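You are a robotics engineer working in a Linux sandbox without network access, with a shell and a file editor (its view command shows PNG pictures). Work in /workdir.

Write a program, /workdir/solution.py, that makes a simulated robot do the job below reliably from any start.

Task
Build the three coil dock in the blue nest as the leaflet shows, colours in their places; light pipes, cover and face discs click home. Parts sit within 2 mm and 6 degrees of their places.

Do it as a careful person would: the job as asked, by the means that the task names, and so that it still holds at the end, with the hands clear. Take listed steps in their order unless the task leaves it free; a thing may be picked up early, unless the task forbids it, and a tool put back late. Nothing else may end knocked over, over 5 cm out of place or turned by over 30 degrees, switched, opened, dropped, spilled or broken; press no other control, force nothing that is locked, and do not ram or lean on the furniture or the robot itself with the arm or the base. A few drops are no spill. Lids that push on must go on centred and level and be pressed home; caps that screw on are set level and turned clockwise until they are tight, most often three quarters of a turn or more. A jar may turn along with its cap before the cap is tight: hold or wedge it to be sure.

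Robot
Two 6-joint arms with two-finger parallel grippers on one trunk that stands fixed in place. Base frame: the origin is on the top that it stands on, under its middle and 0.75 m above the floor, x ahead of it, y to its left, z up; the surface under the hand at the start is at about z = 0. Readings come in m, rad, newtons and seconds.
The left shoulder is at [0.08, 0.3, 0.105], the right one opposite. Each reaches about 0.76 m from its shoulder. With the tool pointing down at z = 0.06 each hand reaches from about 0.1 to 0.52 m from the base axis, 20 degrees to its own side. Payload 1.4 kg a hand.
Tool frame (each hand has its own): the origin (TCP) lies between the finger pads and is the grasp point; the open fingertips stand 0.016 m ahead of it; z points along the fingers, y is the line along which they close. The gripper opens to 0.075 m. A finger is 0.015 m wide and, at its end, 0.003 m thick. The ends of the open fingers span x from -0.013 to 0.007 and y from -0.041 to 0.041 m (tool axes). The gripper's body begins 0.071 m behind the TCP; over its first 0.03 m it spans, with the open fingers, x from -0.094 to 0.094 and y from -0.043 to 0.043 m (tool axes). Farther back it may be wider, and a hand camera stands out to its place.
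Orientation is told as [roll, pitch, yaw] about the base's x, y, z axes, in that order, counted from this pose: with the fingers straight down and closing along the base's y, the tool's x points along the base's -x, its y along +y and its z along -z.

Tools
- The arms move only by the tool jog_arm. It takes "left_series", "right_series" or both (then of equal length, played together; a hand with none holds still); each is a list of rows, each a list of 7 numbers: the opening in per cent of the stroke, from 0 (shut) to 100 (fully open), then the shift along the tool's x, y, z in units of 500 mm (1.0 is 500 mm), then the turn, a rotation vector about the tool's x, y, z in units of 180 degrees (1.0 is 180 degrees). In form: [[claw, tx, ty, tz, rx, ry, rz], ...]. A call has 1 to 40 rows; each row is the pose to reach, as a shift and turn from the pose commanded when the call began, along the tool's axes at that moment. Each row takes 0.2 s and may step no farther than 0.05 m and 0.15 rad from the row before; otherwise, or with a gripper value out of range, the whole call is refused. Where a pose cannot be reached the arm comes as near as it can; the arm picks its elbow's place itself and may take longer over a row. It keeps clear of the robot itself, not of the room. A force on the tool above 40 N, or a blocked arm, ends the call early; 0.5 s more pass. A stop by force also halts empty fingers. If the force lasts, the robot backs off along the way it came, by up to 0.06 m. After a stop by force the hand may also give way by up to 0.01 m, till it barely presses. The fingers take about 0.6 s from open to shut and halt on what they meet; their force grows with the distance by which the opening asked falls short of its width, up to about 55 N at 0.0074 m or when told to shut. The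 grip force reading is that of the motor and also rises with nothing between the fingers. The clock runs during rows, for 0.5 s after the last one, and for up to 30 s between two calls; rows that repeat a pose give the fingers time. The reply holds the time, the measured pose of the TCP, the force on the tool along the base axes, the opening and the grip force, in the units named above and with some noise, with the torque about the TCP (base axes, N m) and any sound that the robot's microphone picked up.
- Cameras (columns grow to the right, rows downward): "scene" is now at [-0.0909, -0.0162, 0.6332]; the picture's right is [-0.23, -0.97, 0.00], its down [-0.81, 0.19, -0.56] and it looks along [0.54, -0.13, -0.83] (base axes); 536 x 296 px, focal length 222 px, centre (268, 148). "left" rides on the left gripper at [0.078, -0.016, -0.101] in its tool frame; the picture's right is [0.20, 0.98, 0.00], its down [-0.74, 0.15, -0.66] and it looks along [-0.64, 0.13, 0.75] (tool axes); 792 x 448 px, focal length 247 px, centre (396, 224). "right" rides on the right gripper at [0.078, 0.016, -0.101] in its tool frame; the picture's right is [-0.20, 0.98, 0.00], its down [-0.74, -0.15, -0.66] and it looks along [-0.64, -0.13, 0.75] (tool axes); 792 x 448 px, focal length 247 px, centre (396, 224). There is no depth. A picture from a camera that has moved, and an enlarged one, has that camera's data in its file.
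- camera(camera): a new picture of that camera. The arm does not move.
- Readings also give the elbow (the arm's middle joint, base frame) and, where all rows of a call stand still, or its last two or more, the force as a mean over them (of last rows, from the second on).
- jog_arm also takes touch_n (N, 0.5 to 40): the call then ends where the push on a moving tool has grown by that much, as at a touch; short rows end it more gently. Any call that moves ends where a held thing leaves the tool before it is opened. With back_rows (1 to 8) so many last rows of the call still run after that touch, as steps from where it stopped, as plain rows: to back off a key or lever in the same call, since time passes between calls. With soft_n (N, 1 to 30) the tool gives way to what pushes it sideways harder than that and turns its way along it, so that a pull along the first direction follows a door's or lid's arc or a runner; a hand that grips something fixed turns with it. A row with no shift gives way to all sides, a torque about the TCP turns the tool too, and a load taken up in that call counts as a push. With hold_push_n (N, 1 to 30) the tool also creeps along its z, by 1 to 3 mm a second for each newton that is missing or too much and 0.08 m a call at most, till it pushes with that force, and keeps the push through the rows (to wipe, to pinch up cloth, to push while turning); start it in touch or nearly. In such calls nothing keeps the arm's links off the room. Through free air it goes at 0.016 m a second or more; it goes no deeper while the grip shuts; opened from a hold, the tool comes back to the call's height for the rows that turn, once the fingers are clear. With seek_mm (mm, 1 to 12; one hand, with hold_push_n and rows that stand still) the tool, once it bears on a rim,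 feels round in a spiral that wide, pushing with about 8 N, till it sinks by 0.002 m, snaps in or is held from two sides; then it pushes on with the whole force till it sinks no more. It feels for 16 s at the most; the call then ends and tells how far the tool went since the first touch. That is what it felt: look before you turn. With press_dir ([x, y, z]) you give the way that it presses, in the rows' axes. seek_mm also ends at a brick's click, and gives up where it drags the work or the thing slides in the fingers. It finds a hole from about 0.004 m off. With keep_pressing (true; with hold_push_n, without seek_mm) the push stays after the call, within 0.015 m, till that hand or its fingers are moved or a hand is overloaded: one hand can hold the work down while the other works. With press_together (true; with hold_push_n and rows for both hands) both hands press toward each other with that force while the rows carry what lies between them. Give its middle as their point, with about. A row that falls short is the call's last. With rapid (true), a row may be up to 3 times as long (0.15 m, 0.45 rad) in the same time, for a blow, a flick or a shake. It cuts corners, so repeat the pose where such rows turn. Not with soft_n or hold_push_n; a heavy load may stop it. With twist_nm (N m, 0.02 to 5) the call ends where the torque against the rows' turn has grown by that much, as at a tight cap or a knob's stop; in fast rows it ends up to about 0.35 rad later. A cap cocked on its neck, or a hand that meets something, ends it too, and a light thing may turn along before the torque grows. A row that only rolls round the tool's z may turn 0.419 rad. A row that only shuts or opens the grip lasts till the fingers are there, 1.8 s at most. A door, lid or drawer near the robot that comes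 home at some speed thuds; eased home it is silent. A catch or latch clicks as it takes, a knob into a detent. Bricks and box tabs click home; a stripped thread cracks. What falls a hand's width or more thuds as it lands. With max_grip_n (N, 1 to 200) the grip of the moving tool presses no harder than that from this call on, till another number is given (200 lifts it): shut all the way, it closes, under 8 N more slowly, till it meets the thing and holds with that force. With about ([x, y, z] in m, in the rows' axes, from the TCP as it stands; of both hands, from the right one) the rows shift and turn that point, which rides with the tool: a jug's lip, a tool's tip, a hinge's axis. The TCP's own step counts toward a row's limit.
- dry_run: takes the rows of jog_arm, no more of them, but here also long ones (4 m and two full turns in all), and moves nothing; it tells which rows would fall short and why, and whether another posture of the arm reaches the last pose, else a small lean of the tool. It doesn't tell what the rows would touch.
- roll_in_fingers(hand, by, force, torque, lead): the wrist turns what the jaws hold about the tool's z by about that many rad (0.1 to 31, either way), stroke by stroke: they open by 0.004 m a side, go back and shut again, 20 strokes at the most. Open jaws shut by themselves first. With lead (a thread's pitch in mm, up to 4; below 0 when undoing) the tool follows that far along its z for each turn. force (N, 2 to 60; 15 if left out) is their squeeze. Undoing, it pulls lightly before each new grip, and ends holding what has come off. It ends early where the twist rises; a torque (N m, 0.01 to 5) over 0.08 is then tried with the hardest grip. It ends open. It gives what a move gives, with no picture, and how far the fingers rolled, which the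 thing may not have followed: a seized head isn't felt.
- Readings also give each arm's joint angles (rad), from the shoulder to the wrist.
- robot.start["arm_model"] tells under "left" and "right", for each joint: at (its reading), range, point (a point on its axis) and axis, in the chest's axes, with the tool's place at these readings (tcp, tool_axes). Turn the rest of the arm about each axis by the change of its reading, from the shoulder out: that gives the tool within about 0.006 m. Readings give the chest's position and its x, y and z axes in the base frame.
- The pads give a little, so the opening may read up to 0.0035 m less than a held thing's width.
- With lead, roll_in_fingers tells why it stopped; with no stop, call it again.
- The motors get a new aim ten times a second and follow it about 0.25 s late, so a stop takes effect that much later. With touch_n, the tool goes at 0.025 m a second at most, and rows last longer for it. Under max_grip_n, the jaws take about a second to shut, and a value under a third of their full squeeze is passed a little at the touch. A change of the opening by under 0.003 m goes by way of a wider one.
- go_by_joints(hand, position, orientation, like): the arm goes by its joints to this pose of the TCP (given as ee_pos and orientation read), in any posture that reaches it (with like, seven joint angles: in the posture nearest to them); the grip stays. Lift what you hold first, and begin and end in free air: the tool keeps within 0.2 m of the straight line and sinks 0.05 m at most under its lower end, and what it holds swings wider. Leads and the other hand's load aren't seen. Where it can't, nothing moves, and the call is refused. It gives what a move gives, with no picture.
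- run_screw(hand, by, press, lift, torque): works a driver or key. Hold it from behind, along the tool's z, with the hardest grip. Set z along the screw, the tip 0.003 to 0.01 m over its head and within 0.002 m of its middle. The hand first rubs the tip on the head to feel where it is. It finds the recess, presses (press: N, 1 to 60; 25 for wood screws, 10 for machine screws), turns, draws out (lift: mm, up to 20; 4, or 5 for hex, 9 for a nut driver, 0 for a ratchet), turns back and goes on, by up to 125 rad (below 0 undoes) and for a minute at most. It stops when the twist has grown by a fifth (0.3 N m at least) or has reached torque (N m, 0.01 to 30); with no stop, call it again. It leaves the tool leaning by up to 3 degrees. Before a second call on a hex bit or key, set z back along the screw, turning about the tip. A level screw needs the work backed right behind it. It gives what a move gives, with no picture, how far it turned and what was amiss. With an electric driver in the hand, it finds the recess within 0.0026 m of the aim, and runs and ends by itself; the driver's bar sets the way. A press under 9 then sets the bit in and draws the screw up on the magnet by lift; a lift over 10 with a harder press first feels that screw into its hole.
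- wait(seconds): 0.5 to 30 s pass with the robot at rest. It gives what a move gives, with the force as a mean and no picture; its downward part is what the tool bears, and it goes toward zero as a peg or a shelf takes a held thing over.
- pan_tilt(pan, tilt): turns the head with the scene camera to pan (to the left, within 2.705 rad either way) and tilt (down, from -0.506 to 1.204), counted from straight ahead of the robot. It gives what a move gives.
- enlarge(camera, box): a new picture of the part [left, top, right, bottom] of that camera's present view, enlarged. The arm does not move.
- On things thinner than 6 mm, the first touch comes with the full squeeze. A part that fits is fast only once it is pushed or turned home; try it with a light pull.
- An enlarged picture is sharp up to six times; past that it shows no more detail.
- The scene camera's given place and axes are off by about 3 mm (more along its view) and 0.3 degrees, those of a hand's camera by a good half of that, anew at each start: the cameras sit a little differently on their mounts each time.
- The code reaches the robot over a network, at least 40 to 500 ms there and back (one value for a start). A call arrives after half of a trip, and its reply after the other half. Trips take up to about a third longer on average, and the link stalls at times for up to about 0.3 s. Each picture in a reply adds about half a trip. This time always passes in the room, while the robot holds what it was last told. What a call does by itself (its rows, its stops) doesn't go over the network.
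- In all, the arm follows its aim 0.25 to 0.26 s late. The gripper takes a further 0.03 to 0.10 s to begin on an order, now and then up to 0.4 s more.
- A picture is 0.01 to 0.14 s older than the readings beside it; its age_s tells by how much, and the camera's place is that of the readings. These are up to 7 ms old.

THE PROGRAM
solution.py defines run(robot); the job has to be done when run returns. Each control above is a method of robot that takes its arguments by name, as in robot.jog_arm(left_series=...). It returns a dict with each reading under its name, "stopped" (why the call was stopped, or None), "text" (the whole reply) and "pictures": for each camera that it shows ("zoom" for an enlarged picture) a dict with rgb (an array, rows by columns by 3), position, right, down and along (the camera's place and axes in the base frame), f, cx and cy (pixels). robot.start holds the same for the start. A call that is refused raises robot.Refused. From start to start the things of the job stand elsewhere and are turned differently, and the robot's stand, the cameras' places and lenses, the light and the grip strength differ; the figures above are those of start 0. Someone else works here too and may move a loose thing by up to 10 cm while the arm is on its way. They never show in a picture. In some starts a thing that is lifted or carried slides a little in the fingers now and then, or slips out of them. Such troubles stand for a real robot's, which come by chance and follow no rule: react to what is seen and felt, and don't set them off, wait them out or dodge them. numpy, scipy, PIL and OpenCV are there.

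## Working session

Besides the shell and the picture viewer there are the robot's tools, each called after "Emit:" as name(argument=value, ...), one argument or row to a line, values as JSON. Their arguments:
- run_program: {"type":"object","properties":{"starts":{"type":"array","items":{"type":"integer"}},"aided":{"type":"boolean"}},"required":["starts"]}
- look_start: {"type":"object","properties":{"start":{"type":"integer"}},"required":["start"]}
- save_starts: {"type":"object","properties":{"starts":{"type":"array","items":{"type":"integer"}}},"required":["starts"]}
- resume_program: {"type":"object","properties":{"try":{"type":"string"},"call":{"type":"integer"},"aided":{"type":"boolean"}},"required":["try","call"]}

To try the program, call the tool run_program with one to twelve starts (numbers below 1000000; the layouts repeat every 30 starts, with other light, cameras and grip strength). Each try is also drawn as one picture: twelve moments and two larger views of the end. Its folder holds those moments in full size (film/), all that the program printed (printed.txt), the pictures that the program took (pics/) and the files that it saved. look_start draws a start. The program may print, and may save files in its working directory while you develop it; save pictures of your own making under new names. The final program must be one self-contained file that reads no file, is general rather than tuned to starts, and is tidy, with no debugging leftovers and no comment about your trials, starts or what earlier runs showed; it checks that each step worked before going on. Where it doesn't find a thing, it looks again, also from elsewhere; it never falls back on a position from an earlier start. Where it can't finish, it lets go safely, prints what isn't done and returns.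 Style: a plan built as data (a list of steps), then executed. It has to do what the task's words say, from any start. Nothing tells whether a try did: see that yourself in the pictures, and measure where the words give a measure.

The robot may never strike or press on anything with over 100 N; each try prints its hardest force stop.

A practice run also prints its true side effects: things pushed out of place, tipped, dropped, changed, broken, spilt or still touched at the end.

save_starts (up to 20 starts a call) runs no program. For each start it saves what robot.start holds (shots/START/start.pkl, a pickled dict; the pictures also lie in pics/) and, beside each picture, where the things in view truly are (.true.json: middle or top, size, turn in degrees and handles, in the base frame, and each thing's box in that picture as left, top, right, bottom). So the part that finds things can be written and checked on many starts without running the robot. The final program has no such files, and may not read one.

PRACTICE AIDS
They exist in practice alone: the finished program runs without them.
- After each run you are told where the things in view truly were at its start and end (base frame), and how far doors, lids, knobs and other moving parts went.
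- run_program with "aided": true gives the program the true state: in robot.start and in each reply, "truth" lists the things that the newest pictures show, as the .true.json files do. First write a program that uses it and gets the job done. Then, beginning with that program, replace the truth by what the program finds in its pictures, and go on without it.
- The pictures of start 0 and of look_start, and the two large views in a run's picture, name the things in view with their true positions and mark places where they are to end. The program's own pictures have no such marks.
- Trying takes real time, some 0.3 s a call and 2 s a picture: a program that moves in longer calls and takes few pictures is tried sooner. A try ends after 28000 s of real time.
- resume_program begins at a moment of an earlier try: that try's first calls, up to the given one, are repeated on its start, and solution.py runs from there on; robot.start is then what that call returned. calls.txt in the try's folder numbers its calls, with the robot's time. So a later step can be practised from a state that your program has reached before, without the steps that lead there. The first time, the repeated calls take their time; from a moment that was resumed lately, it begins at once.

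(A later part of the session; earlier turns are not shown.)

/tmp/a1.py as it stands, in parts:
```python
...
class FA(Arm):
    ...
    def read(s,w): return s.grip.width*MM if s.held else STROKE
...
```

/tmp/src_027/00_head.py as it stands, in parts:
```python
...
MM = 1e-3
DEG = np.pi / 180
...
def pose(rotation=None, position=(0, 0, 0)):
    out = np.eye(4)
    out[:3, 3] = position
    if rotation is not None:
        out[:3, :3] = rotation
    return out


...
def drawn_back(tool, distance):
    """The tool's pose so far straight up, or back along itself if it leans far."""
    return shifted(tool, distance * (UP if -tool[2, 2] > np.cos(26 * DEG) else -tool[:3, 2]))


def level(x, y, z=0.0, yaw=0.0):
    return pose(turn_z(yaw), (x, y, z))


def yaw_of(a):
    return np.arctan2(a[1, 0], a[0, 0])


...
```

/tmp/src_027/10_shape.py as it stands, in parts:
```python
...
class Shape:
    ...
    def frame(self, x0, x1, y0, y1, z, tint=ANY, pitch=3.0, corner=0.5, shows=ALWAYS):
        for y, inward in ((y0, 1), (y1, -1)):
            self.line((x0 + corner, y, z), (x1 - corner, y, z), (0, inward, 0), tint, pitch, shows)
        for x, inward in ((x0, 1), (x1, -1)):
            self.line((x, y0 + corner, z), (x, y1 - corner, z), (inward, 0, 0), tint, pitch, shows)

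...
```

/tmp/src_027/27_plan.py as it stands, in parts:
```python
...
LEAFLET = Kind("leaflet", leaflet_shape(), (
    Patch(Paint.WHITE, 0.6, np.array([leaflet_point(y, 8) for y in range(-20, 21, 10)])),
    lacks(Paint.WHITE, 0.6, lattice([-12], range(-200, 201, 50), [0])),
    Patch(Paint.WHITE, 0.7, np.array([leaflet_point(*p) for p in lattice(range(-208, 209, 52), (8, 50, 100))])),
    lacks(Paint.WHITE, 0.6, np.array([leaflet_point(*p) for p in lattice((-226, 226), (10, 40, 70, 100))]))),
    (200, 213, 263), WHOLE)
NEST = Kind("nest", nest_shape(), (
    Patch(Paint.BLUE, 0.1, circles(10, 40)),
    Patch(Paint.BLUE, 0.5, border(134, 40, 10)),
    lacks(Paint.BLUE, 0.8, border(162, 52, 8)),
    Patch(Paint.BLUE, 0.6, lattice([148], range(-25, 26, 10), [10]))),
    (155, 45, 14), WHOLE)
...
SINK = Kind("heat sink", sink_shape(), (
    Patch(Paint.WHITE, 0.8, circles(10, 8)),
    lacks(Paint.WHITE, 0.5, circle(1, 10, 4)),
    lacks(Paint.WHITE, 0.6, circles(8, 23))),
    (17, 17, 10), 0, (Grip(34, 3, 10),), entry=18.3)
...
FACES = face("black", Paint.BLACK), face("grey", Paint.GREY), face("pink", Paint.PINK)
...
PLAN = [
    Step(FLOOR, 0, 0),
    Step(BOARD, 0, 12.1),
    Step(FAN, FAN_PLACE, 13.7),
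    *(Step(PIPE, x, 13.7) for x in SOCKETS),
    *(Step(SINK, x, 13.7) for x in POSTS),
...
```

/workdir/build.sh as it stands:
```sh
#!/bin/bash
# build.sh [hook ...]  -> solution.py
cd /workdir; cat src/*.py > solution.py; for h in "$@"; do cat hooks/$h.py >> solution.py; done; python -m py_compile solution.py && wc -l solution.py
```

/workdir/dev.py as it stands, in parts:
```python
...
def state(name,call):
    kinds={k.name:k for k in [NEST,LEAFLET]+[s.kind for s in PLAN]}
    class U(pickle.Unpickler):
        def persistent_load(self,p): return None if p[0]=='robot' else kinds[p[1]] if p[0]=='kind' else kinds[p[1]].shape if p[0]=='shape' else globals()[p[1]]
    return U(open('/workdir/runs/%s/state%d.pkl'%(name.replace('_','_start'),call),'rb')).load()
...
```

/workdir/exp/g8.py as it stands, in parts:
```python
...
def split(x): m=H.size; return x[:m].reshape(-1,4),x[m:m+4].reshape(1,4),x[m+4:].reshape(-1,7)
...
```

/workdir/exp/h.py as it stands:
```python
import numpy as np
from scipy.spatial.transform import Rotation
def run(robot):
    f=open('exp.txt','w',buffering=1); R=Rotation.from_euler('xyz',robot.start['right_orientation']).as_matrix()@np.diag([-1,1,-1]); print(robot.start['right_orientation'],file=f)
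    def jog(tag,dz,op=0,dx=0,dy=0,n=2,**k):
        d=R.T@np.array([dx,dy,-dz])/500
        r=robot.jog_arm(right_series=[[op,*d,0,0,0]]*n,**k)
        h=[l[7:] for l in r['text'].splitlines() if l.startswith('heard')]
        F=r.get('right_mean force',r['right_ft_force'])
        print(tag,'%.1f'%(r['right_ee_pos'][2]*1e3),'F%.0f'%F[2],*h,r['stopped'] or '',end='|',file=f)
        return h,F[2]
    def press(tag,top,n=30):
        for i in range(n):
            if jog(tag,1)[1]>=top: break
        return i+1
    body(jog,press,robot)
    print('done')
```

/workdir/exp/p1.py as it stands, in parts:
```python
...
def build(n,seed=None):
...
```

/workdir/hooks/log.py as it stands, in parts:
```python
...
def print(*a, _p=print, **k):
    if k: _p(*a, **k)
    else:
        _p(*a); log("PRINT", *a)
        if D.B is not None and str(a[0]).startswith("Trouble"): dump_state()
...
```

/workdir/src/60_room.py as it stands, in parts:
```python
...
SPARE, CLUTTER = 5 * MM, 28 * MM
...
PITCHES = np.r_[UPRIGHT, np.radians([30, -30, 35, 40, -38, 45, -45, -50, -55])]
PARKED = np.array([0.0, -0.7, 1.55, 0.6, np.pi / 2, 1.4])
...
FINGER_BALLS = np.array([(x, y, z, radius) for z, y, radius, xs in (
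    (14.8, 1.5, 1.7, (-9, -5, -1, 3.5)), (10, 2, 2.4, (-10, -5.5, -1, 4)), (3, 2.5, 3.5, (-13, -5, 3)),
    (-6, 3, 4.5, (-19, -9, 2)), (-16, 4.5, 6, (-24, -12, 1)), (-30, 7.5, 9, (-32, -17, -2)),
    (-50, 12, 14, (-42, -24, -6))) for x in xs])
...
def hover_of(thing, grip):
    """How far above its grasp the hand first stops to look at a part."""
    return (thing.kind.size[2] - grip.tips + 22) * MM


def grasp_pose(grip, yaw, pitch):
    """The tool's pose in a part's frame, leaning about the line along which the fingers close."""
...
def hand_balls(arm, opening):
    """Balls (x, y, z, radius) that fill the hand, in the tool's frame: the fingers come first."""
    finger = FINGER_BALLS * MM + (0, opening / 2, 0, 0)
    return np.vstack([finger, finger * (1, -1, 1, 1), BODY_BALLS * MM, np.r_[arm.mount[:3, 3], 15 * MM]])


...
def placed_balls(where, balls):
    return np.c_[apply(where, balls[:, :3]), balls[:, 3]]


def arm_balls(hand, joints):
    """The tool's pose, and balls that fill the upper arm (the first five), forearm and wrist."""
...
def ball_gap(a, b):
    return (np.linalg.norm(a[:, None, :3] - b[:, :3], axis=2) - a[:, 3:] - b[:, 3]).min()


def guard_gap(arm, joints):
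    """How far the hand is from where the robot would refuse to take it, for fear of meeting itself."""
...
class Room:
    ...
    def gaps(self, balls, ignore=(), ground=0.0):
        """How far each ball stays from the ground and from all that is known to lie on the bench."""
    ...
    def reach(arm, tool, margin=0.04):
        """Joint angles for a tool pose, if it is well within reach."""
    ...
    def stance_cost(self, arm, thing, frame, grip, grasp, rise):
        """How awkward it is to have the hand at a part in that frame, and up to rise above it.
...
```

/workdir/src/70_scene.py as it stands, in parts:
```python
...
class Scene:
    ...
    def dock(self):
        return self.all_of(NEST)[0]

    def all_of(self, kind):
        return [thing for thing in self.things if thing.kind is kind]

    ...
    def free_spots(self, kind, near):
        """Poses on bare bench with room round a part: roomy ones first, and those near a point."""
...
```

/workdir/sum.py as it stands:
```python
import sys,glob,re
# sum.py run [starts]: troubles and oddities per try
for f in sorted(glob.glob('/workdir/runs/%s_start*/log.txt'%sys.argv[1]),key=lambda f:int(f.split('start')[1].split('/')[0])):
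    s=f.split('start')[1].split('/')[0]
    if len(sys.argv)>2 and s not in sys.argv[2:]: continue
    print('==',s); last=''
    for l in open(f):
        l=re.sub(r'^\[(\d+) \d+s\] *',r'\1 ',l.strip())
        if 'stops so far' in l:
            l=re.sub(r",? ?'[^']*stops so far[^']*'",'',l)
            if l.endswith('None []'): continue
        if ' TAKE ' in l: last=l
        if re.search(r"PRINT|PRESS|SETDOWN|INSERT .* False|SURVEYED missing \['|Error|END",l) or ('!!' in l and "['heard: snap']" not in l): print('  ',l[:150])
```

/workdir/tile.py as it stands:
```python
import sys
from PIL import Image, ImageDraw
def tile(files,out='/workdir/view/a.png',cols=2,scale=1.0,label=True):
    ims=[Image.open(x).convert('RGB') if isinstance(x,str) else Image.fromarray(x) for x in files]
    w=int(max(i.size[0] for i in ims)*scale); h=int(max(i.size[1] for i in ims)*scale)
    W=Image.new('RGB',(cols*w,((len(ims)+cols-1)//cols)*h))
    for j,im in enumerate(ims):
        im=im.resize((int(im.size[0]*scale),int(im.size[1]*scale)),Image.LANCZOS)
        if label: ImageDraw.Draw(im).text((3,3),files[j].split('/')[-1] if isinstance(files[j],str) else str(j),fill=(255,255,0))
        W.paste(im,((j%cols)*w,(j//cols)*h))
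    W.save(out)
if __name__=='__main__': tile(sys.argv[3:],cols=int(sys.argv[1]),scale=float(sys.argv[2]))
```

```bash
cd /workdir && python -m py_compile src/*.py; cat > /tmp/a2.py <<'E'
exec(open('/tmp/p1.py').read().split("if __name__")[0])
B,L=build(9)
for t in L: print(t['name'],np.round(t['centre'],3),t.get('foot_top_z'),round(t['yaw']))
print(B.dock.pose[:3,3])
E
python /tmp/a2.py; ls runs | awk -F'start' '{print $2%30}' | sort -n | uniq -c | tr '\n' ';'; ls -d runs/*start{9,39,69,99,129,159} 2>/dev/null
```

```text
dock floor [0.169 0.558 0.024] [0.0, 0.049] 55
green circuit board [0.314 0.556 0.018] [0.014, 0.023] -89
small fan [ 0.171 -0.065  0.007] [0.0, 0.013] 3
finned heat sink [ 0.364 -0.239  0.005] [0.0, 0.01] 9
ferrite disc [ 0.237 -0.005  0.016] [0.015, 0.018] -90
blue rimmed coil [ 0.313 -0.08   0.017] [0.015, 0.019] -90
finned heat sink [0.203 0.207 0.005] [0.0, 0.01] -94
ferrite disc [ 0.237 -0.08   0.016] [0.015, 0.018] -90
yellow rimmed coil [ 0.313 -0.155  0.017] [0.015, 0.019] -90
finned heat sink [ 0.092 -0.059  0.005] [0.0, 0.01] 44
ferrite disc [ 0.237 -0.155  0.016] [0.015, 0.018] -90
red rimmed coil [ 0.313 -0.005  0.017] [0.015, 0.019] -90
light pipe [0.395 0.021 0.012] [0.0, 0.024] -6
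white dock cover [0.441 0.513 0.017] [0.0, 0.033] -90
black face disc [0.461 0.004 0.005] [0.0, 0.011] -152
grey face disc [0.592 0.018 0.005] [0.0, 0.011] 48
[0.3  0.23 0.  ]
      6 0;      6 1;      6 2;      3 3;      5 4;      4 5;      4 6;      5 7;      4 8;      7 9;      8 10;      4 11;      3 12;      7 13;      2 14;      2 15;      1 16;      2 17;      1 18;      3 19;      6 20;      2 21;      1 22;      1 23;      1 24;      2 25;      2 26;      2 27;      1 28;      1 29;runs/012_start39
runs/014_start99
runs/020_start99
runs/023_start129
runs/024_start9
runs/025_start129
runs/026_start129
```

```bash
cd /workdir && python /tmp/p1.py 9; grep -h "TAKE grey\|PRINT" runs/025_start129/log.txt runs/026_start129/log.txt | cut -c1-190; python - <<'E'
exec(open('/workdir/dev.py').read())
B=state('026_129',int(re.findall(r'\d+',sorted(glob.glob('/workdir/runs/026_start129/state*.pkl'))[0].split('/')[-1])[0])) if glob.glob('/workdir/runs/026_start129/state*.pkl') else None
if B: print([(t.kind.name,t.pose[:3,3].round(3).tolist(),round(yaw_of(t.pose)/DEG)) for t in B.things if t.kind in (LEAFLET,NEST,*FACES)])
E
```

```text
9 33s -light -light grey face disc(0.59,0.02):NONE -pink 
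[183 545s] PRINT Trouble: no light pipe is found that an arm can bring.
[187 614s] PRINT Trouble: no light pipe is found that an arm can bring.
[191 682s] PRINT Trouble: no light pipe is found that an arm can bring.
[195 743s] PRINT Trouble: no light pipe is found that an arm can bring.
[199 814s] PRINT Trouble: no light pipe is found that an arm can bring.
[203 879s] PRINT Trouble: no light pipe is found that an arm can bring.
[207 945s] PRINT Trouble: no light pipe is found that an arm can bring.
[211 1005s] PRINT Trouble: no light pipe is found that an arm can bring.
[211 1005s] PRINT Stopped: gave up after 8 attempts.
[214 1013s] PRINT Not fitted: light pipe, heat sink, heat sink, heat sink, ferrite, ferrite, ferrite, blue coil, yellow coil, red coil, cover, black face disc, grey face disc, pink face disc
[212 577s] PRINT Trouble: the fingers do not get down beside the light pipe.
[224 609s] PRINT Trouble: the fingers do not get down beside the light pipe.
[568 1776s] TAKE grey face disc [0.587, 0.032, 0.0] tilt 0 to [0.4, 0.16, 0.0] left grip 0 cost 8.5 pitch 35 yaw 1 -> -90
[586 1894s] TAKE grey face disc [0.398, 0.16, -0.003] tilt 1 to [0.292, 0.235, 0.04] left grip 0 cost 1.9 pitch -0 yaw -15 -> -88
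[633 2111s] PRINT The dock is built.
[('leaflet', [0.513, 0.315, -0.003], -1), ('nest', [0.291, 0.236, -0.001], -89), ('grey face disc', [0.585, 0.03, -0.0], 1), ('pink face disc', [0.442, -0.277, -0.0], 1), ('black face disc', [0.456, 0.014, -0.0], 1)]
```

```bash
cd /workdir && python /tmp/s2.py 30 31 2>&1 | tail -5; ./build.sh log && python -m pyflakes solution.py 2>/dev/null | head
```

```text
30 19s miss [] unk [] err 2.0 4.4 hints []
31 20s miss [] unk [] err 1.5 3.9 hints []
peak MB 219.94921875
2390 solution.py
```

Emit:
run_program(
  starts=[164,165,166,167,168,172,173,174,178,179],
)

```text
start 164: the program ran to its end; ended at 1096 s after 583 calls; force stops 0; side effects: none; picture: runs/028_start164/film.png
truly, at the start (base frame, m): dock floor middle [0.167, 0.013, 0.016], turned -69.0 degrees; green circuit board middle [0.321, 0.155, 0.018], turned -95.0 degrees; small fan middle [0.401, -0.416, 0.007], turned -56.0 degrees; finned heat sink middle [0.205, -0.678, 0.005], turned 40.0 degrees; ferrite disc middle [0.237, -0.405, 0.016], turned -90.0 degrees; blue rimmed coil middle [0.313, -0.48, 0.017], turned -90.0 degrees; finned heat sink middle [0.56, -0.51, 0.005], turned -8.0 degrees; ferrite disc middle [0.237, -0.48, 0.016], turned -90.0 degrees; yellow rimmed coil middle [0.313, -0.555, 0.017], turned -90.0 degrees; finned heat sink middle [0.089, -0.465, 0.005], turned 61.0 degrees; ferrite disc middle [0.237, -0.555, 0.016], turned -90.0 degrees; red rimmed coil middle [0.313, -0.405, 0.017], turned -90.0 degrees; light pipe middle [0.397, -0.209, 0.012], turned 123.0 degrees; light pipe middle [0.414, 0.084, 0.012], turned 168.0 degrees; light pipe middle [0.481, -0.441, 0.012], turned -50.0 degrees; white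 dock cover middle [0.548, 0.228, 0.017], turned -23.0 degrees
truly, at the end (base frame, m): dock floor middle [0.3, -0.17, 0.026], turned -90.0 degrees; green circuit board middle [0.3, -0.17, 0.026], turned -90.0 degrees; blue rimmed coil middle [0.3, -0.099, 0.038], turned -3.0 degrees; finned heat sink middle [0.299, -0.246, 0.029], turned 69.0 degrees; ferrite disc middle [0.3, -0.099, 0.035], turned 38.0 degrees; yellow rimmed coil middle [0.3, -0.173, 0.038], turned 1.0 degrees; ferrite disc middle [0.299, -0.173, 0.035], turned 23.0 degrees; red rimmed coil middle [0.3, -0.246, 0.038], turned -45.0 degrees; light pipe middle [0.3, -0.135, 0.036], turned 137.0 degrees; light pipe middle [0.299, -0.283, 0.036], turned -56.0 degrees; light pipe middle [0.3, -0.209, 0.036], turned -125.0 degrees; white dock cover middle [0.3, -0.17, 0.031], turned -90.0 degrees; black face disc middle [0.3, -0.098, 0.048], turned -95.0 degrees; grey face disc middle [0.3, -0.172, 0.048], turned -153.0 degrees; pink face disc middle [0.3, -0.246, 0.048], turned 109.0 degrees
All parts are fitted.

start 165: the program ran to its end; ended at 1316 s after 625 calls; force stops 0; side effects: none; picture: runs/028_start165/film.png
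truly, at the start (base frame, m): dock floor middle [0.153, 0.53, 0.023], turned -109.0 degrees; green circuit board middle [0.335, 0.555, 0.018], turned -90.0 degrees; small fan middle [0.381, -0.231, 0.007], turned -3.0 degrees; finned heat sink middle [0.428, 0.24, 0.005], turned 64.0 degrees; ferrite disc middle [0.237, -0.005, 0.016], turned -90.0 degrees; blue rimmed coil middle [0.313, -0.08, 0.017], turned -90.0 degrees; finned heat sink middle [0.153, -0.029, 0.005], turned 3.0 degrees; ferrite disc middle [0.237, -0.08, 0.016], turned -90.0 degrees; yellow rimmed coil middle [0.313, -0.155, 0.017], turned -90.0 degrees; finned heat sink middle [0.428, 0.142, 0.005], turned 49.0 degrees; ferrite disc middle [0.237, -0.155, 0.016], turned -90.0 degrees; red rimmed coil middle [0.313, -0.005, 0.017], turned -90.0 degrees; light pipe middle [0.38, 0.264, 0.012], turned 24.0 degrees; white dock cover middle [0.545, 0.655, 0.017], turned 51.0 degrees; black face disc middle [0.177, -0.242, 0.005], turned 53.0 degrees; grey face disc middle [0.478, -0.031, 0.005], turned 137.0 degrees
truly, at the end (base frame, m): dock floor middle [0.3, 0.23, 0.026], turned -90.0 degrees; green circuit board middle [0.3, 0.23, 0.026], turned -90.0 degrees; small fan middle [0.3, 0.344, 0.03], turned -90.0 degrees; blue rimmed coil middle [0.3, 0.302, 0.038], turned 132.0 degrees; ferrite disc middle [0.3, 0.228, 0.035], turned 14.0 degrees; yellow rimmed coil middle [0.3, 0.228, 0.038], turned 1.0 degrees; ferrite disc middle [0.3, 0.154, 0.035], turned 164.0 degrees; red rimmed coil middle [0.3, 0.154, 0.038], turned -67.0 degrees; light pipe middle [0.3, 0.191, 0.036], turned -9.0 degrees; light pipe middle [0.3, 0.117, 0.036], turned -19.0 degrees; light pipe middle [0.3,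 0.265, 0.036], turned 74.0 degrees; white dock cover middle [0.3, 0.23, 0.031], turned -90.0 degrees; black face disc middle [0.3, 0.302, 0.048], turned 98.0 degrees; grey face disc middle [0.3, 0.228, 0.048], turned 99.0 degrees; pink face disc middle [0.3, 0.154, 0.048], turned -60.0 degrees
Trouble: the left arm was stopped: stopped in row 9 (left hand): the held thing left the tool; the commanded pose is now the measured one.
All parts are fitted.

start 166: the program ran to its end; ended at 1347 s after 614 calls; force stops 0; side effects: none; picture: runs/028_start166/film.png
truly, at the start (base frame, m): dock floor middle [0.236, 0.488, 0.03], turned 80.0 degrees; green circuit board middle [0.335, 0.455, 0.018], turned -90.0 degrees; small fan middle [0.142, -0.178, 0.007], turned 6.0 degrees; finned heat sink middle [0.434, -0.185, 0.005], turned 62.0 degrees; ferrite disc middle [0.237, -0.105, 0.016], turned -90.0 degrees; blue rimmed coil middle [0.313, -0.18, 0.017], turned -90.0 degrees; finned heat sink middle [0.369, -0.359, 0.005], turned -80.0 degrees; ferrite disc middle [0.237, -0.18, 0.016], turned -90.0 degrees; yellow rimmed coil middle [0.313, -0.255, 0.017], turned -90.0 degrees; finned heat sink middle [0.438, 0.075, 0.005], turned -160.0 degrees; ferrite disc middle [0.237, -0.255, 0.016], turned -90.0 degrees; red rimmed coil middle [0.313, -0.105, 0.017], turned -90.0 degrees; white dock cover middle [0.622, 0.414, 0.017], turned -114.0 degrees; black face disc middle [0.451, -0.396, 0.005], turned 62.0 degrees; grey face disc middle [0.151, 0.023, 0.005], turned 73.0 degrees; pink face disc middle [0.415, 0.198, 0.005], turned 118.0 degrees
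truly, at the end (base frame, m): dock floor middle [0.3, 0.13, 0.026], turned -90.0 degrees; green circuit board middle [0.3, 0.13, 0.026], turned -90.0 degrees; ferrite disc middle [0.3, 0.202, 0.035], turned 166.0 degrees; blue rimmed coil middle [0.3, 0.202, 0.038], turned 125.0 degrees; ferrite disc middle [0.3, 0.129, 0.035], turned 165.0 degrees; yellow rimmed coil middle [0.3, 0.128, 0.038], turned 74.0 degrees; ferrite disc middle [0.3, 0.054, 0.035], turned 60.0 degrees; red rimmed coil middle [0.301, 0.054, 0.038], turned 45.0 degrees; light pipe middle [0.301, 0.017, 0.036], turned 120.0 degrees; light pipe middle [0.3, 0.165, 0.036], turned 103.0 degrees; light pipe middle [0.3, 0.091, 0.036], turned -149.0 degrees; white dock cover middle [0.3, 0.13, 0.031], turned -90.0 degrees; black face disc middle [0.3, 0.202, 0.048], turned 2.0 degrees; grey face disc middle [0.3, 0.128, 0.048], turned 58.0 degrees; pink face disc middle [0.3, 0.054, 0.048], turned 28.0 degrees
Trouble: a straight move is out of reach.
All parts are fitted.

start 167: the program ran to its end; ended at 1119 s after 553 calls; force stops 0; side effects: none; picture: runs/028_start167/film.png
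truly, at the start (base frame, m): dock floor middle [0.17, 0.03, 0.023], turned 125.0 degrees; green circuit board middle [0.335, 0.155, 0.018], turned -90.0 degrees; small fan middle [0.402, -0.205, 0.007], turned 180.0 degrees; finned heat sink middle [0.151, -0.181, 0.005], turned 131.0 degrees; ferrite disc middle [0.237, -0.405, 0.016], turned -90.0 degrees; blue rimmed coil middle [0.313, -0.48, 0.017], turned -90.0 degrees; finned heat sink middle [0.202, -0.31, 0.005], turned 23.0 degrees; ferrite disc middle [0.237, -0.48, 0.016], turned -90.0 degrees; yellow rimmed coil middle [0.313, -0.555, 0.017], turned -90.0 degrees; finned heat sink middle [0.446, -0.705, 0.005], turned 174.0 degrees; ferrite disc middle [0.237, -0.555, 0.016], turned -90.0 degrees; red rimmed coil middle [0.313, -0.405, 0.017], turned -90.0 degrees; light pipe middle [0.467, -0.222, 0.012], turned -130.0 degrees; white dock cover middle [0.545, 0.191, 0.017], turned 26.0 degrees; black face disc middle [0.105, -0.53, 0.005], turned -148.0 degrees; grey face disc middle [0.493, -0.609, 0.005], turned 135.0 degrees
truly, at the end (base frame, m): dock floor middle [0.3, -0.17, 0.026], turned -90.0 degrees; green circuit board middle [0.299, -0.17, 0.026], turned -90.0 degrees; blue rimmed coil middle [0.3, -0.098, 0.038], turned -1.0 degrees; ferrite disc middle [0.3, -0.099, 0.035], turned 31.0 degrees; yellow rimmed coil middle [0.299, -0.172, 0.038], turned -15.0 degrees; finned heat sink middle [0.299, -0.246, 0.029], turned -92.0 degrees; ferrite disc middle [0.3, -0.172, 0.035], turned 25.0 degrees; red rimmed coil middle [0.3, -0.246, 0.038], turned -45.0 degrees; light pipe middle [0.299, -0.283, 0.036], turned -41.0 degrees; light pipe middle [0.299, -0.209, 0.036], turned -145.0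 degrees; light pipe middle [0.299, -0.135, 0.036], turned -14.0 degrees; white dock cover middle [0.3, -0.17, 0.031], turned -90.0 degrees; black face disc middle [0.3, -0.098, 0.048], turned 17.0 degrees; grey face disc middle [0.3, -0.172, 0.048], turned 14.0 degrees; pink face disc middle [0.299, -0.246, 0.048], turned -15.0 degrees
All parts are fitted.

start 168: the program ran to its end; ended at 1134 s after 537 calls; force stops 0; side effects: none; picture: runs/028_start168/film.png
truly, at the start (base frame, m): dock floor middle [0.237, 0.392, 0.03], turned 101.0 degrees; green circuit board middle [0.335, 0.355, 0.018], turned -90.0 degrees; small fan middle [0.204, -0.109, 0.007], turned -63.0 degrees; finned heat sink middle [0.186, 0.029, 0.005], turned 145.0 degrees; ferrite disc middle [0.236, -0.205, 0.016], turned -93.0 degrees; blue rimmed coil middle [0.313, -0.28, 0.017], turned -90.0 degrees; finned heat sink middle [0.491, -0.459, 0.005], turned -72.0 degrees; ferrite disc middle [0.237, -0.28, 0.016], turned -90.0 degrees; yellow rimmed coil middle [0.313, -0.355, 0.017], turned -90.0 degrees; finned heat sink middle [0.382, -0.416, 0.005], turned 146.0 degrees; ferrite disc middle [0.237, -0.355, 0.016], turned -90.0 degrees; red rimmed coil middle [0.313, -0.205, 0.017], turned -90.0 degrees; light pipe middle [0.358, -0.13, 0.012], turned -6.0 degrees; light pipe middle [0.411, 0.266, 0.012], turned -99.0 degrees; white dock cover middle [0.559, 0.389, 0.017], turned 18.0 degrees; black face disc middle [0.495, -0.332, 0.005], turned -22.0 degrees
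truly, at the end (base frame, m): dock floor middle [0.3, 0.03, 0.026], turned -90.0 degrees; green circuit board middle [0.299, 0.03, 0.026], turned -90.0 degrees; ferrite disc middle [0.299, 0.102, 0.035], turned 4.0 degrees; blue rimmed coil middle [0.299, 0.102, 0.038], turned -135.0 degrees; ferrite disc middle [0.299, 0.029, 0.035], turned 75.0 degrees; yellow rimmed coil middle [0.299, 0.028, 0.038], turned -15.0 degrees; finned heat sink middle [0.3, 0.028, 0.029], turned -69.0 degrees; red rimmed coil middle [0.299, -0.046, 0.038], turned -61.0 degrees; light pipe middle [0.299, -0.009, 0.036], turned -7.0 degrees; light pipe middle [0.299, 0.065, 0.036], turned -146.0 degrees; light pipe middle [0.299, -0.083, 0.036], turned -53.0 degrees; white dock cover middle [0.3, 0.03, 0.031], turned -90.0 degrees; black face disc middle [0.299, 0.102, 0.048], turned 68.0 degrees; grey face disc middle [0.3, 0.028, 0.048], turned 151.0 degrees; pink face disc middle [0.3, -0.046, 0.048], turned 159.0 degrees
All parts are fitted.

start 172: the program ran to its end; ended at 1136 s after 607 calls; force stops 0; side effects: none; picture: runs/028_start172/film.png
truly, at the start (base frame, m): dock floor middle [0.223, 0.256, 0.028], turned 93.0 degrees; green circuit board middle [0.315, 0.153, 0.018], turned -90.0 degrees; small fan middle [0.308, -0.627, 0.007], turned 36.0 degrees; finned heat sink middle [0.375, -0.363, 0.005], turned 17.0 degrees; ferrite disc middle [0.237, -0.405, 0.016], turned -90.0 degrees; blue rimmed coil middle [0.313, -0.48, 0.017], turned -90.0 degrees; finned heat sink middle [0.379, -0.629, 0.005], turned 9.0 degrees; ferrite disc middle [0.237, -0.48, 0.016], turned -90.0 degrees; yellow rimmed coil middle [0.313, -0.555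, 0.017], turned -90.0 degrees; finned heat sink middle [0.067, -0.477, 0.005], turned 135.0 degrees; ferrite disc middle [0.237, -0.555, 0.016], turned -90.0 degrees; red rimmed coil middle [0.313, -0.405, 0.017], turned -90.0 degrees; light pipe middle [0.529, 0.1, 0.012], turned 173.0 degrees; light pipe middle [0.173, -0.236, 0.012], turned 71.0 degrees; white dock cover middle [0.43, 0.127, 0.017], turned 94.0 degrees; black face disc middle [0.401, -0.21, 0.005], turned -77.0 degrees
truly, at the end (base frame, m): dock floor middle [0.3, -0.17, 0.026], turned -90.0 degrees; green circuit board middle [0.301, -0.17, 0.026], turned -90.0 degrees; light pipe middle [0.301, -0.209, 0.036], turned 71.0 degrees; light pipe middle [0.301, -0.283, 0.036], turned 100.0 degrees; white dock cover middle [0.3, -0.17, 0.031], turned -90.0 degrees; black face disc middle [0.3, -0.098, 0.048], turned -2.0 degrees; grey face disc middle [0.3, -0.172, 0.048], turned -73.0 degrees; pink face disc middle [0.301, -0.246, 0.048], turned -73.0 degrees
All parts are fitted.

start 173: the program ran to its end; ended at 997 s after 342 calls; force stops 0; side effects: none; picture: runs/028_start173/film.png
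truly, at the start (base frame, m): dock floor middle [0.195, 0.355, 0.03], turned -90.0 degrees; green circuit board middle [0.285, 0.355, 0.018], turned -90.0 degrees; small fan middle [0.361, -0.259, 0.007], turned 116.0 degrees; finned heat sink middle [0.038, -0.173, 0.005], turned 120.0 degrees; ferrite disc middle [0.187, -0.205, 0.016], turned -90.0 degrees; blue rimmed coil middle [0.263, -0.28, 0.017], turned -90.0 degrees; finned heat sink middle [0.121, -0.111, 0.005], turned -50.0 degrees; ferrite disc middle [0.187, -0.28, 0.016], turned -90.0 degrees; yellow rimmed coil middle [0.263, -0.355, 0.017], turned -90.0 degrees; finned heat sink middle [0.311, -0.465, 0.005], turned 60.0 degrees; ferrite disc middle [0.187, -0.355, 0.016], turned -90.0 degrees; red rimmed coil middle [0.263, -0.205, 0.017], turned -90.0 degrees; light pipe middle [0.333, 0.316, 0.012], turned 0.0 degrees; white dock cover middle [0.384, 0.289, 0.017], turned -90.0 degrees; black face disc middle [0.138, -0.433, 0.005], turned 38.0 degrees; grey face disc middle [0.448, -0.477, 0.005], turned 24.0 degrees
truly, at the end (base frame, m): dock floor middle [0.25, 0.03, 0.026], turned -90.0 degrees; green circuit board middle [0.249, 0.03, 0.026], turned -90.0 degrees; small fan middle [0.249, 0.145, 0.03], turned 0.0 degrees; finned heat sink middle [0.038, -0.173, 0.005], turned 120.0 degrees; ferrite disc middle [0.187, -0.205, 0.016], turned -90.0 degrees; blue rimmed coil middle [0.263, -0.28, 0.017], turned -90.0 degrees; finned heat sink middle [0.249, 0.103, 0.029], turned -144.0 degrees; ferrite disc middle [0.187, -0.28, 0.016], turned -90.0 degrees; yellow rimmed coil middle [0.263, -0.355, 0.017], turned -90.0 degrees; finned heat sink middle [0.249, 0.028, 0.029], turned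 -160.0 degrees; ferrite disc middle [0.187, -0.355, 0.016], turned -90.0 degrees; red rimmed coil middle [0.263, -0.205, 0.017], turned -90.0 degrees; light pipe middle [0.249, -0.009, 0.036], turned 80.0 degrees; light pipe middle [0.249, 0.065, 0.036], turned -51.0 degrees; white dock cover middle [0.384, 0.289, 0.017], turned -90.0 degrees; black face disc middle [0.138, -0.433, 0.005], turned 38.0 degrees
Trouble: the light pipe is not where it was seen.
Trouble: no heat sink is found that an arm can bring.
Trouble: no heat sink is found that an arm can bring.
Trouble: no heat sink is found that an arm can bring.
Trouble: no heat sink is found that an arm can bring.
Trouble: no heat sink is found that an arm can bring.
Trouble: no heat sink is found that an arm can bring.
Trouble: no heat sink is found that an arm can bring.
Trouble: no heat sink is found that an arm can bring.
Stopped: gave up after 8 attempts.
Not fitted: heat sink, ferrite, ferrite, ferrite, blue coil, yellow coil, red coil, cover, black face disc, grey face disc, pink face disc.

start 174: the program ran to its end; ended at 1219 s after 614 calls; force stops 0; side effects: none; picture: runs/028_start174/film.png
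truly, at the start (base frame, m): dock floor middle [0.16, 0.552, 0.024], turned 125.0 degrees; green circuit board middle [0.335, 0.555, 0.018], turned -90.0 degrees; small fan middle [0.457, -0.204, 0.007], turned -91.0 degrees; finned heat sink middle [0.095, 0.056, 0.005], turned -83.0 degrees; ferrite disc middle [0.237, -0.005, 0.016], turned -90.0 degrees; blue rimmed coil middle [0.313, -0.08, 0.017], turned -90.0 degrees; finned heat sink middle [0.451, 0.248, 0.005], turned 129.0 degrees; ferrite disc middle [0.237, -0.08, 0.016], turned -90.0 degrees; yellow rimmed coil middle [0.313, -0.155, 0.017], turned -90.0 degrees; finned heat sink middle [0.462, -0.119, 0.005], turned 51.0 degrees; ferrite disc middle [0.237, -0.155, 0.016], turned -90.0 degrees; red rimmed coil middle [0.313, -0.005, 0.017], turned -90.0 degrees; light pipe middle [0.389, 0.259, 0.012], turned 28.0 degrees; white dock cover middle [0.439, 0.438, 0.017], turned 82.0 degrees; black face disc middle [0.485, 0.004, 0.005], turned -178.0 degrees; grey face disc middle [0.354, -0.291, 0.005], turned 105.0 degrees
truly, at the end (base frame, m): dock floor middle [0.3, 0.23, 0.026], turned -90.0 degrees; green circuit board middle [0.299, 0.231, 0.026], turned -90.0 degrees; ferrite disc middle [0.299, 0.303, 0.035], turned 44.0 degrees; blue rimmed coil middle [0.299, 0.303, 0.038], turned 14.0 degrees; ferrite disc middle [0.299, 0.228, 0.035], turned 12.0 degrees; yellow rimmed coil middle [0.299, 0.229, 0.038], turned -159.0 degrees; ferrite disc middle [0.299, 0.155, 0.035], turned 165.0 degrees; red rimmed coil middle [0.299, 0.154, 0.038], turned -74.0 degrees; light pipe middle [0.299, 0.192, 0.036], turned 21.0 degrees; light pipe middle [0.299, 0.266, 0.036], turned 12.0 degrees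; light pipe middle [0.299, 0.118, 0.036], turned -29.0 degrees; white dock cover middle [0.3, 0.23, 0.031], turned -90.0 degrees; black face disc middle [0.3, 0.302, 0.048], turned -118.0 degrees; grey face disc middle [0.3, 0.228, 0.048], turned 104.0 degrees; pink face disc middle [0.299, 0.154, 0.048], turned 75.0 degrees
Trouble: the floor is not where it was seen.
All parts are fitted.

start 178: the program ran to its end; ended at 1126 s after 558 calls; force stops 0; side effects: none; picture: runs/028_start178/film.png
truly, at the start (base frame, m): dock floor middle [0.227, 0.107, 0.026], turned -37.0 degrees; green circuit board middle [0.335, 0.355, 0.018], turned -90.0 degrees; small fan middle [0.502, -0.39, 0.007], turned 4.0 degrees; finned heat sink middle [0.197, -0.105, 0.005], turned 153.0 degrees; ferrite disc middle [0.237, -0.205, 0.016], turned -90.0 degrees; blue rimmed coil middle [0.313, -0.28, 0.017], turned -90.0 degrees; finned heat sink middle [0.398, -0.022, 0.005], turned -170.0 degrees; ferrite disc middle [0.237, -0.28, 0.016], turned -90.0 degrees; yellow rimmed coil middle [0.313, -0.355, 0.017], turned -90.0 degrees; finned heat sink middle [0.381, -0.423, 0.005], turned -168.0 degrees; ferrite disc middle [0.237, -0.355, 0.016], turned -90.0 degrees; red rimmed coil middle [0.313, -0.205, 0.017], turned -90.0 degrees; light pipe middle [0.45, -0.127, 0.012], turned -78.0 degrees; light pipe middle [0.458, 0.209, 0.012], turned 56.0 degrees; light pipe middle [0.394, 0.116, 0.012], turned -24.0 degrees; white dock cover middle [0.439, 0.39, 0.017], turned -84.0 degrees
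truly, at the end (base frame, m): dock floor middle [0.3, 0.03, 0.026], turned -90.0 degrees; green circuit board middle [0.3, 0.03, 0.026], turned -90.0 degrees; ferrite disc middle [0.3, 0.028, 0.035], turned 46.0 degrees; blue rimmed coil middle [0.3, 0.102, 0.038], turned -150.0 degrees; ferrite disc middle [0.3, -0.046, 0.035], turned 15.0 degrees; yellow rimmed coil middle [0.299, 0.028, 0.038], turned -15.0 degrees; red rimmed coil middle [0.3, -0.046, 0.038], turned -60.0 degrees; light pipe middle [0.3, -0.083, 0.036], turned -153.0 degrees; light pipe middle [0.3, -0.009, 0.036], turned 175.0 degrees; light pipe middle [0.3, 0.065, 0.036], turned 35.0 degrees; white dock cover middle [0.3, 0.03, 0.031], turned -90.0 degrees; black face disc middle [0.3, 0.102, 0.048], turned 37.0 degrees; grey face disc middle [0.3, 0.028, 0.048], turned -22.0 degrees; pink face disc middle [0.3, -0.046, 0.048], turned -16.0 degrees
All parts are fitted.

start 179: the program ran to its end; ended at 1211 s after 573 calls; force stops 0; side effects: none; picture: runs/028_start179/film.png
truly, at the start (base frame, m): dock floor middle [0.155, 0.144, 0.023], turned -7.0 degrees; green circuit board middle [0.335, 0.355, 0.018], turned -90.0 degrees; small fan middle [0.459, -0.438, 0.007], turned 38.0 degrees; finned heat sink middle [0.225, -0.082, 0.005], turned 50.0 degrees; ferrite disc middle [0.237, -0.205, 0.016], turned -90.0 degrees; blue rimmed coil middle [0.313, -0.28, 0.017], turned -90.0 degrees; finned heat sink middle [0.409, -0.502, 0.005], turned 70.0 degrees; ferrite disc middle [0.237, -0.281, 0.016], turned -91.0 degrees; yellow rimmed coil middle [0.313, -0.355, 0.017], turned -90.0 degrees; finned heat sink middle [0.433, -0.067, 0.005], turned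 -54.0 degrees; ferrite disc middle [0.237, -0.355, 0.016], turned -90.0 degrees; red rimmed coil middle [0.313, -0.205, 0.017], turned -90.0 degrees; light pipe middle [0.408, 0.203, 0.012], turned -125.0 degrees; light pipe middle [0.397, 0.169, 0.012], turned 112.0 degrees; light pipe middle [0.482, -0.172, 0.012], turned -166.0 degrees; white dock cover middle [0.426, 0.401, 0.017], turned -90.0 degrees
truly, at the end (base frame, m): dock floor middle [0.3, 0.03, 0.026], turned -90.0 degrees; green circuit board middle [0.301, 0.029, 0.026], turned -90.0 degrees; ferrite disc middle [0.3, 0.102, 0.035], turned 135.0 degrees; blue rimmed coil middle [0.3, 0.102, 0.038], turned -150.0 degrees; ferrite disc middle [0.3, -0.047, 0.035], turned -85.0 degrees; yellow rimmed coil middle [0.3, 0.027, 0.038], turned -13.0 degrees; ferrite disc middle [0.3, 0.028, 0.035], turned 106.0 degrees; red rimmed coil middle [0.3, -0.046, 0.038], turned -60.0 degrees; light pipe middle [0.301, 0.064, 0.036], turned -155.0 degrees; light pipe middle [0.301, -0.01, 0.036], turned 158.0 degrees; light pipe middle [0.301, -0.084, 0.036], turned -31.0 degrees; white dock cover middle [0.3, 0.03, 0.031], turned -90.0 degrees; black face disc middle [0.3, 0.102, 0.048], turned 118.0 degrees; grey face disc middle [0.3, 0.028, 0.048], turned -119.0 degrees; pink face disc middle [0.3, -0.046, 0.048], turned -174.0 degrees
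Trouble: the heat sink is not where it was seen.
All parts are fitted.
```

```bash
cd /workdir; cp solution.py /tmp/sol_028_dev.py; cp -r src /tmp/src_028; python sum.py 028; ls runs/028_start173/*.pkl
```

```text
== 164
   494 SETDOWN
   545 PRESS grey face disc 2 0
   583 PRINT All parts are fitted.
   583 END cpu 108
== 165
   99 SETDOWN
   461 SETDOWN
   478 !! jog_arm stopped in row 9 (left hand): the held thing left the tool; the commanded pose is now the measured one ['stopped in row 9 (left hand): 
   478 PRINT Trouble: the left arm was stopped: stopped in row 9 (left hand): the held thing left the tool; the commanded pose is now the measured one.
   615 PRESS pink face disc 76 0
   625 PRINT All parts are fitted.
   625 END cpu 118
== 166
   70 INSERT floor False  clicks 0/0 r(0.2 0.5 0.1) t(-4.6 -0.5 1.2)
   456 PRINT Trouble: a straight move is out of reach.
   469 SETDOWN
   514 SETDOWN
   555 PRESS black face disc -72 0
   614 PRINT All parts are fitted.
   614 END cpu 116
== 167
   553 PRINT All parts are fitted.
   553 END cpu 101
== 168
   537 PRINT All parts are fitted.
   537 END cpu 96
== 172
   198 SETDOWN
   477 SETDOWN
   607 PRINT All parts are fitted.
   607 END cpu 105
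== 173
   135 PRINT Trouble: the light pipe is not where it was seen.
   310 PRINT Trouble: no heat sink is found that an arm can bring.
   314 PRINT Trouble: no heat sink is found that an arm can bring.
   318 PRINT Trouble: no heat sink is found that an arm can bring.
   322 PRINT Trouble: no heat sink is found that an arm can bring.
   326 PRINT Trouble: no heat sink is found that an arm can bring.
   330 PRINT Trouble: no heat sink is found that an arm can bring.
   334 PRINT Trouble: no heat sink is found that an arm can bring.
   338 PRINT Trouble: no heat sink is found that an arm can bring.
   338 PRINT Stopped: gave up after 8 attempts.
   342 PRINT Not fitted: heat sink, ferrite, ferrite, ferrite, blue coil, yellow coil, red coil, cover, black face disc, grey face disc, pink face disc.
   342 END cpu 727
== 174
   43 PRINT Trouble: the floor is not where it was seen.
   126 SETDOWN
   532 SETDOWN
   574 SETDOWN
   614 PRINT All parts are fitted.
   614 END cpu 118
== 178
   558 PRINT All parts are fitted.
   558 END cpu 96
== 179
   235 PRINT Trouble: the heat sink is not where it was seen.
   573 PRINT All parts are fitted.
   573 END cpu 106
runs/028_start173/scan1.pkl
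runs/028_start173/scan2.pkl
runs/028_start173/scan3.pkl
runs/028_start173/scan4.pkl
runs/028_start173/scan5.pkl
runs/028_start173/scan6.pkl
runs/028_start173/state135.pkl
runs/028_start173/state310.pkl
runs/028_start173/state314.pkl
runs/028_start173/state318.pkl
runs/028_start173/state322.pkl
runs/028_start173/state326.pkl
runs/028_start173/state330.pkl
runs/028_start173/state334.pkl
runs/028_start173/state338.pkl
```

View /workdir/runs/028_start173/film.png

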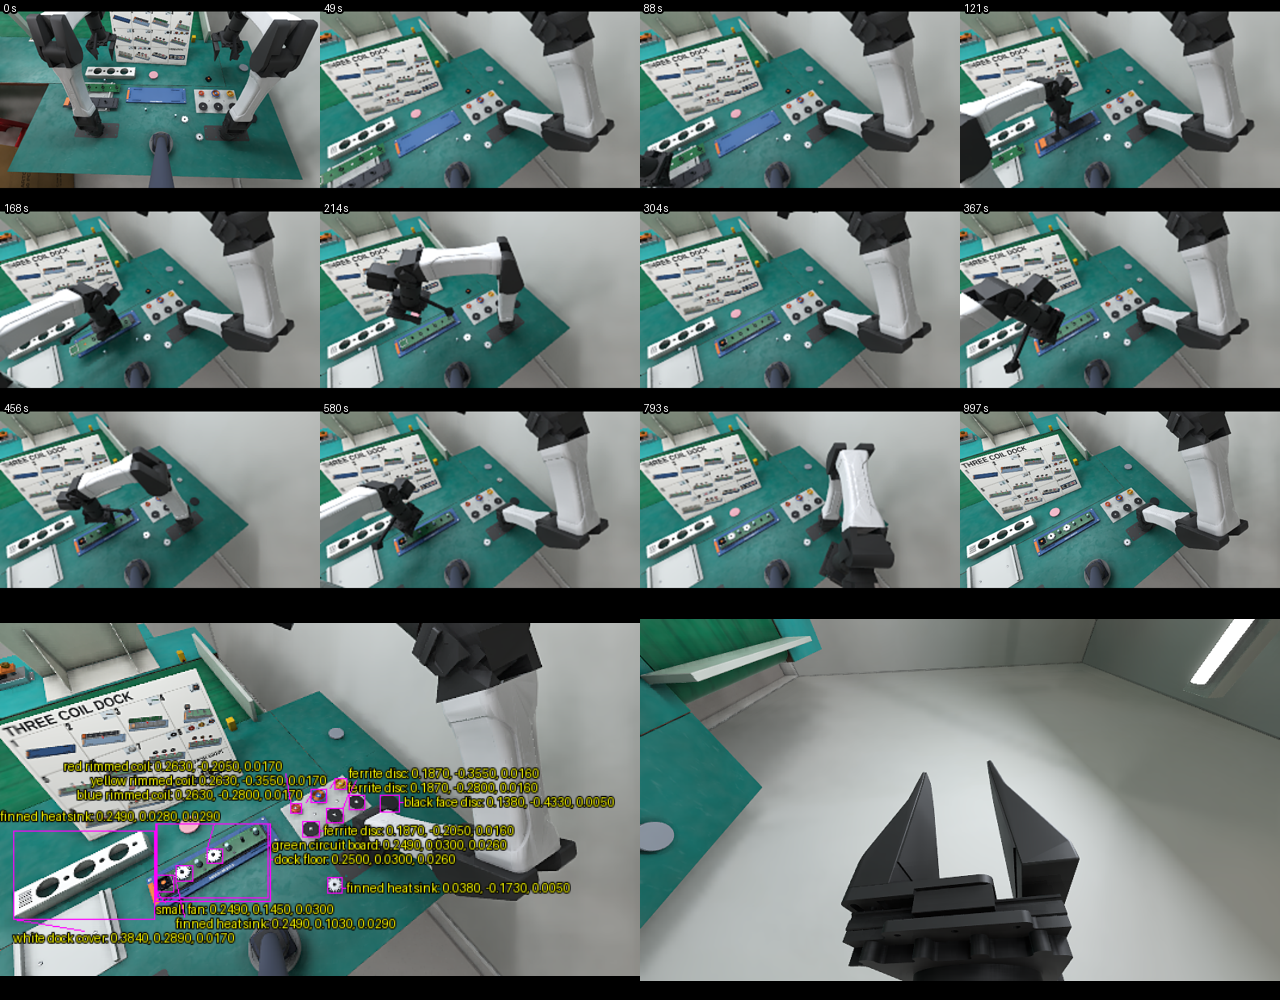

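```bash
cd /workdir && cat > /tmp/d1.py <<'E'
exec(open('/workdir/dev.py').read())
B=state('028_173',310); R=B.room
print([(t.kind.name,t.pose[:3,3].round(3).tolist()) for t in B.things])
th=B.all_of(SINK)[0]; grip=SINK.grips[0]
for arm in B.arms:
    print(arm.name,arm.errors[0]/DEG)
    rows=[]
    for pitch in PITCHES:
        for yaw in np.radians(range(0,360,10)):
            grasp=grasp_pose(grip,yaw,pitch); rise=hover_of(th,grip); frame=level(*th.pose[:3,3])
            tools=[drawn_back(frame@grasp,h) for h in (0,rise/3,rise)]
            path=[R.reach(arm,t,m) for t,m in zip(tools,(.04,.03,.015))]
            if any(p is None for p in path): continue
            fingers,body=np.split(hand_balls(arm,grip.width*MM+2*SPARE),[2*len(FINGER_BALLS)])
            fg=R.gaps(np.vstack([placed_balls(t,fingers) for t in tools]),[th]).min()
            gg=min(guard_gap(arm,q) for q in path)+4*MM
            sg=min(ball_gap(placed_balls(arm_balls(arm.name,q)[0],body),arm_balls(arm.name,q)[1][:5]) for q in path)+4*MM
            mv=np.vstack([np.vstack([placed_balls(arm_balls(arm.name,q)[0],body),arm_balls(arm.name,q)[1][3:]]) for q in path])
            og=ball_gap(mv,arm_balls([a for a in B.arms if a is not arm][0].name,PARKED)[1]); rg=R.gaps(mv,[th]).min()
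            rows.append((min(fg+4.5*MM,gg,sg,og,rg)/MM,pitch/DEG,yaw/DEG,fg/MM,gg/MM,sg/MM,og/MM,rg/MM,R.stance_cost(arm,th,frame,grip,grasp,rise)))
    rows.sort(reverse=True); print(len(rows)); print(np.array(rows[:12]).round(1))
step=PLAN[len(B.fitted)]
print('spots',len(list(B.free_spots(SINK,th.pose[:3,3]))))
E
python /tmp/d1.py; python /tmp/a2.py >/dev/null; sed -i 's/build(9)/build(23)/' /tmp/a2.py; python /tmp/a2.py | grep sink
```

```text
[('leaflet', [0.472, 0.089, -0.005]), ('nest', [0.248, 0.041, -0.001]), ('cover', [0.371, 0.303, -0.0]), ('ferrite', [0.195, -0.197, 0.013]), ('yellow coil', [0.278, -0.346, 0.01]), ('red coil', [0.272, -0.195, 0.011]), ('blue coil', [0.275, -0.27, 0.011]), ('pink face disc', [0.377, 0.066, 0.0]), ('ferrite', [0.197, -0.272, 0.014]), ('ferrite', [0.199, -0.348, 0.013]), ('heat sink', [0.044, -0.17, 0.0]), ('grey face disc', [0.463, -0.458, 0.0]), ('black face disc', [0.152, -0.426, -0.0])]
left [-1.883  0.554  0.6    2.705  2.045  0.359]
211
[[ -9.6 -50.  160.    2.7  -9.6 184.8 100.4  -9.6   inf]
 [-11.4 -55.  150.    1.4  -1.5 207.2 110.7 -11.4   inf]
 [-11.4 -55.  160.    1.4  -8.9 182.8 106.1 -11.4   inf]
 [-12.2 -45.  160.    2.8 -10.4 184.9  94.8 -12.2   inf]
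 [-14.6 -50.  150.    3.6  -2.2 205.  103.8 -14.6   inf]
 [-16.2 -55.  170.    1.4 -16.2 145.3  99.4 -12.1   inf]
 [-16.9 -50.  170.    1.8 -16.9 156.   90.6 -14.8   inf]
 [-20.1 -45.  150.    3.6  -3.1 202.6  97.3 -20.1   inf]
 [-20.3 -38.  160.    3.  -11.6 184.2  85.8 -20.3   inf]
 [-20.5 -45.  170.    2.2 -17.8 162.6  79.3 -20.5   inf]
 [-24.1   8.  160.    1.9 -21.2 160.4  13.5 -24.1   inf]
 [-25.4  15.  160.    2.1 -25.4 150.3   7.7 -15.9   inf]]
right [ 3.538  0.31  -0.619 -3.922  0.988 -1.819]
354
[[ -3.8 -22.  130.    3.5  -3.8  22.  268.7  -0.5   inf]
 [ -4.3 -30.  130.    3.5  -2.   27.7 236.3  -4.3   inf]
 [ -4.8 -15.  130.    3.4  -4.8  18.2 283.    4.1   inf]
 [ -5.3 -30.   80.    3.5  -5.3  40.7 215.5  -3.    inf]
 [ -7.  -15.   90.    3.4  -3.6  22.2 259.6  -7.    inf]
 [ -7.8 -22.   80.    3.5  -7.8  34.4 245.1   2.4   inf]
 [ -9.3 -15.  120.    3.4  -5.8  14.4 273.1  -9.3   inf]
 [ -9.4 -15.   80.    3.4  -9.4  30.  261.4   7.3   inf]
 [ -9.4  30.  130.    3.5  -9.4  -6.7 374.8  -1.6   inf]
 [ -9.6 -38.  140.    3.6  -7.5  34.2 240.4  -9.6   inf]
 [-10.1 -30.  140.    3.5 -10.1  29.6 253.7  -1.2   inf]
 [-10.2  -8.  100.    3.2 -10.2   4.3 280.5   2.2   inf]]
spots 80
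finned heat sink [ 0.038 -0.173  0.005] [0.0, 0.01] 120
finned heat sink [ 0.121 -0.111  0.005] [0.0, 0.01] -50
finned heat sink [ 0.311 -0.465  0.005] [0.0, 0.01] 60
```

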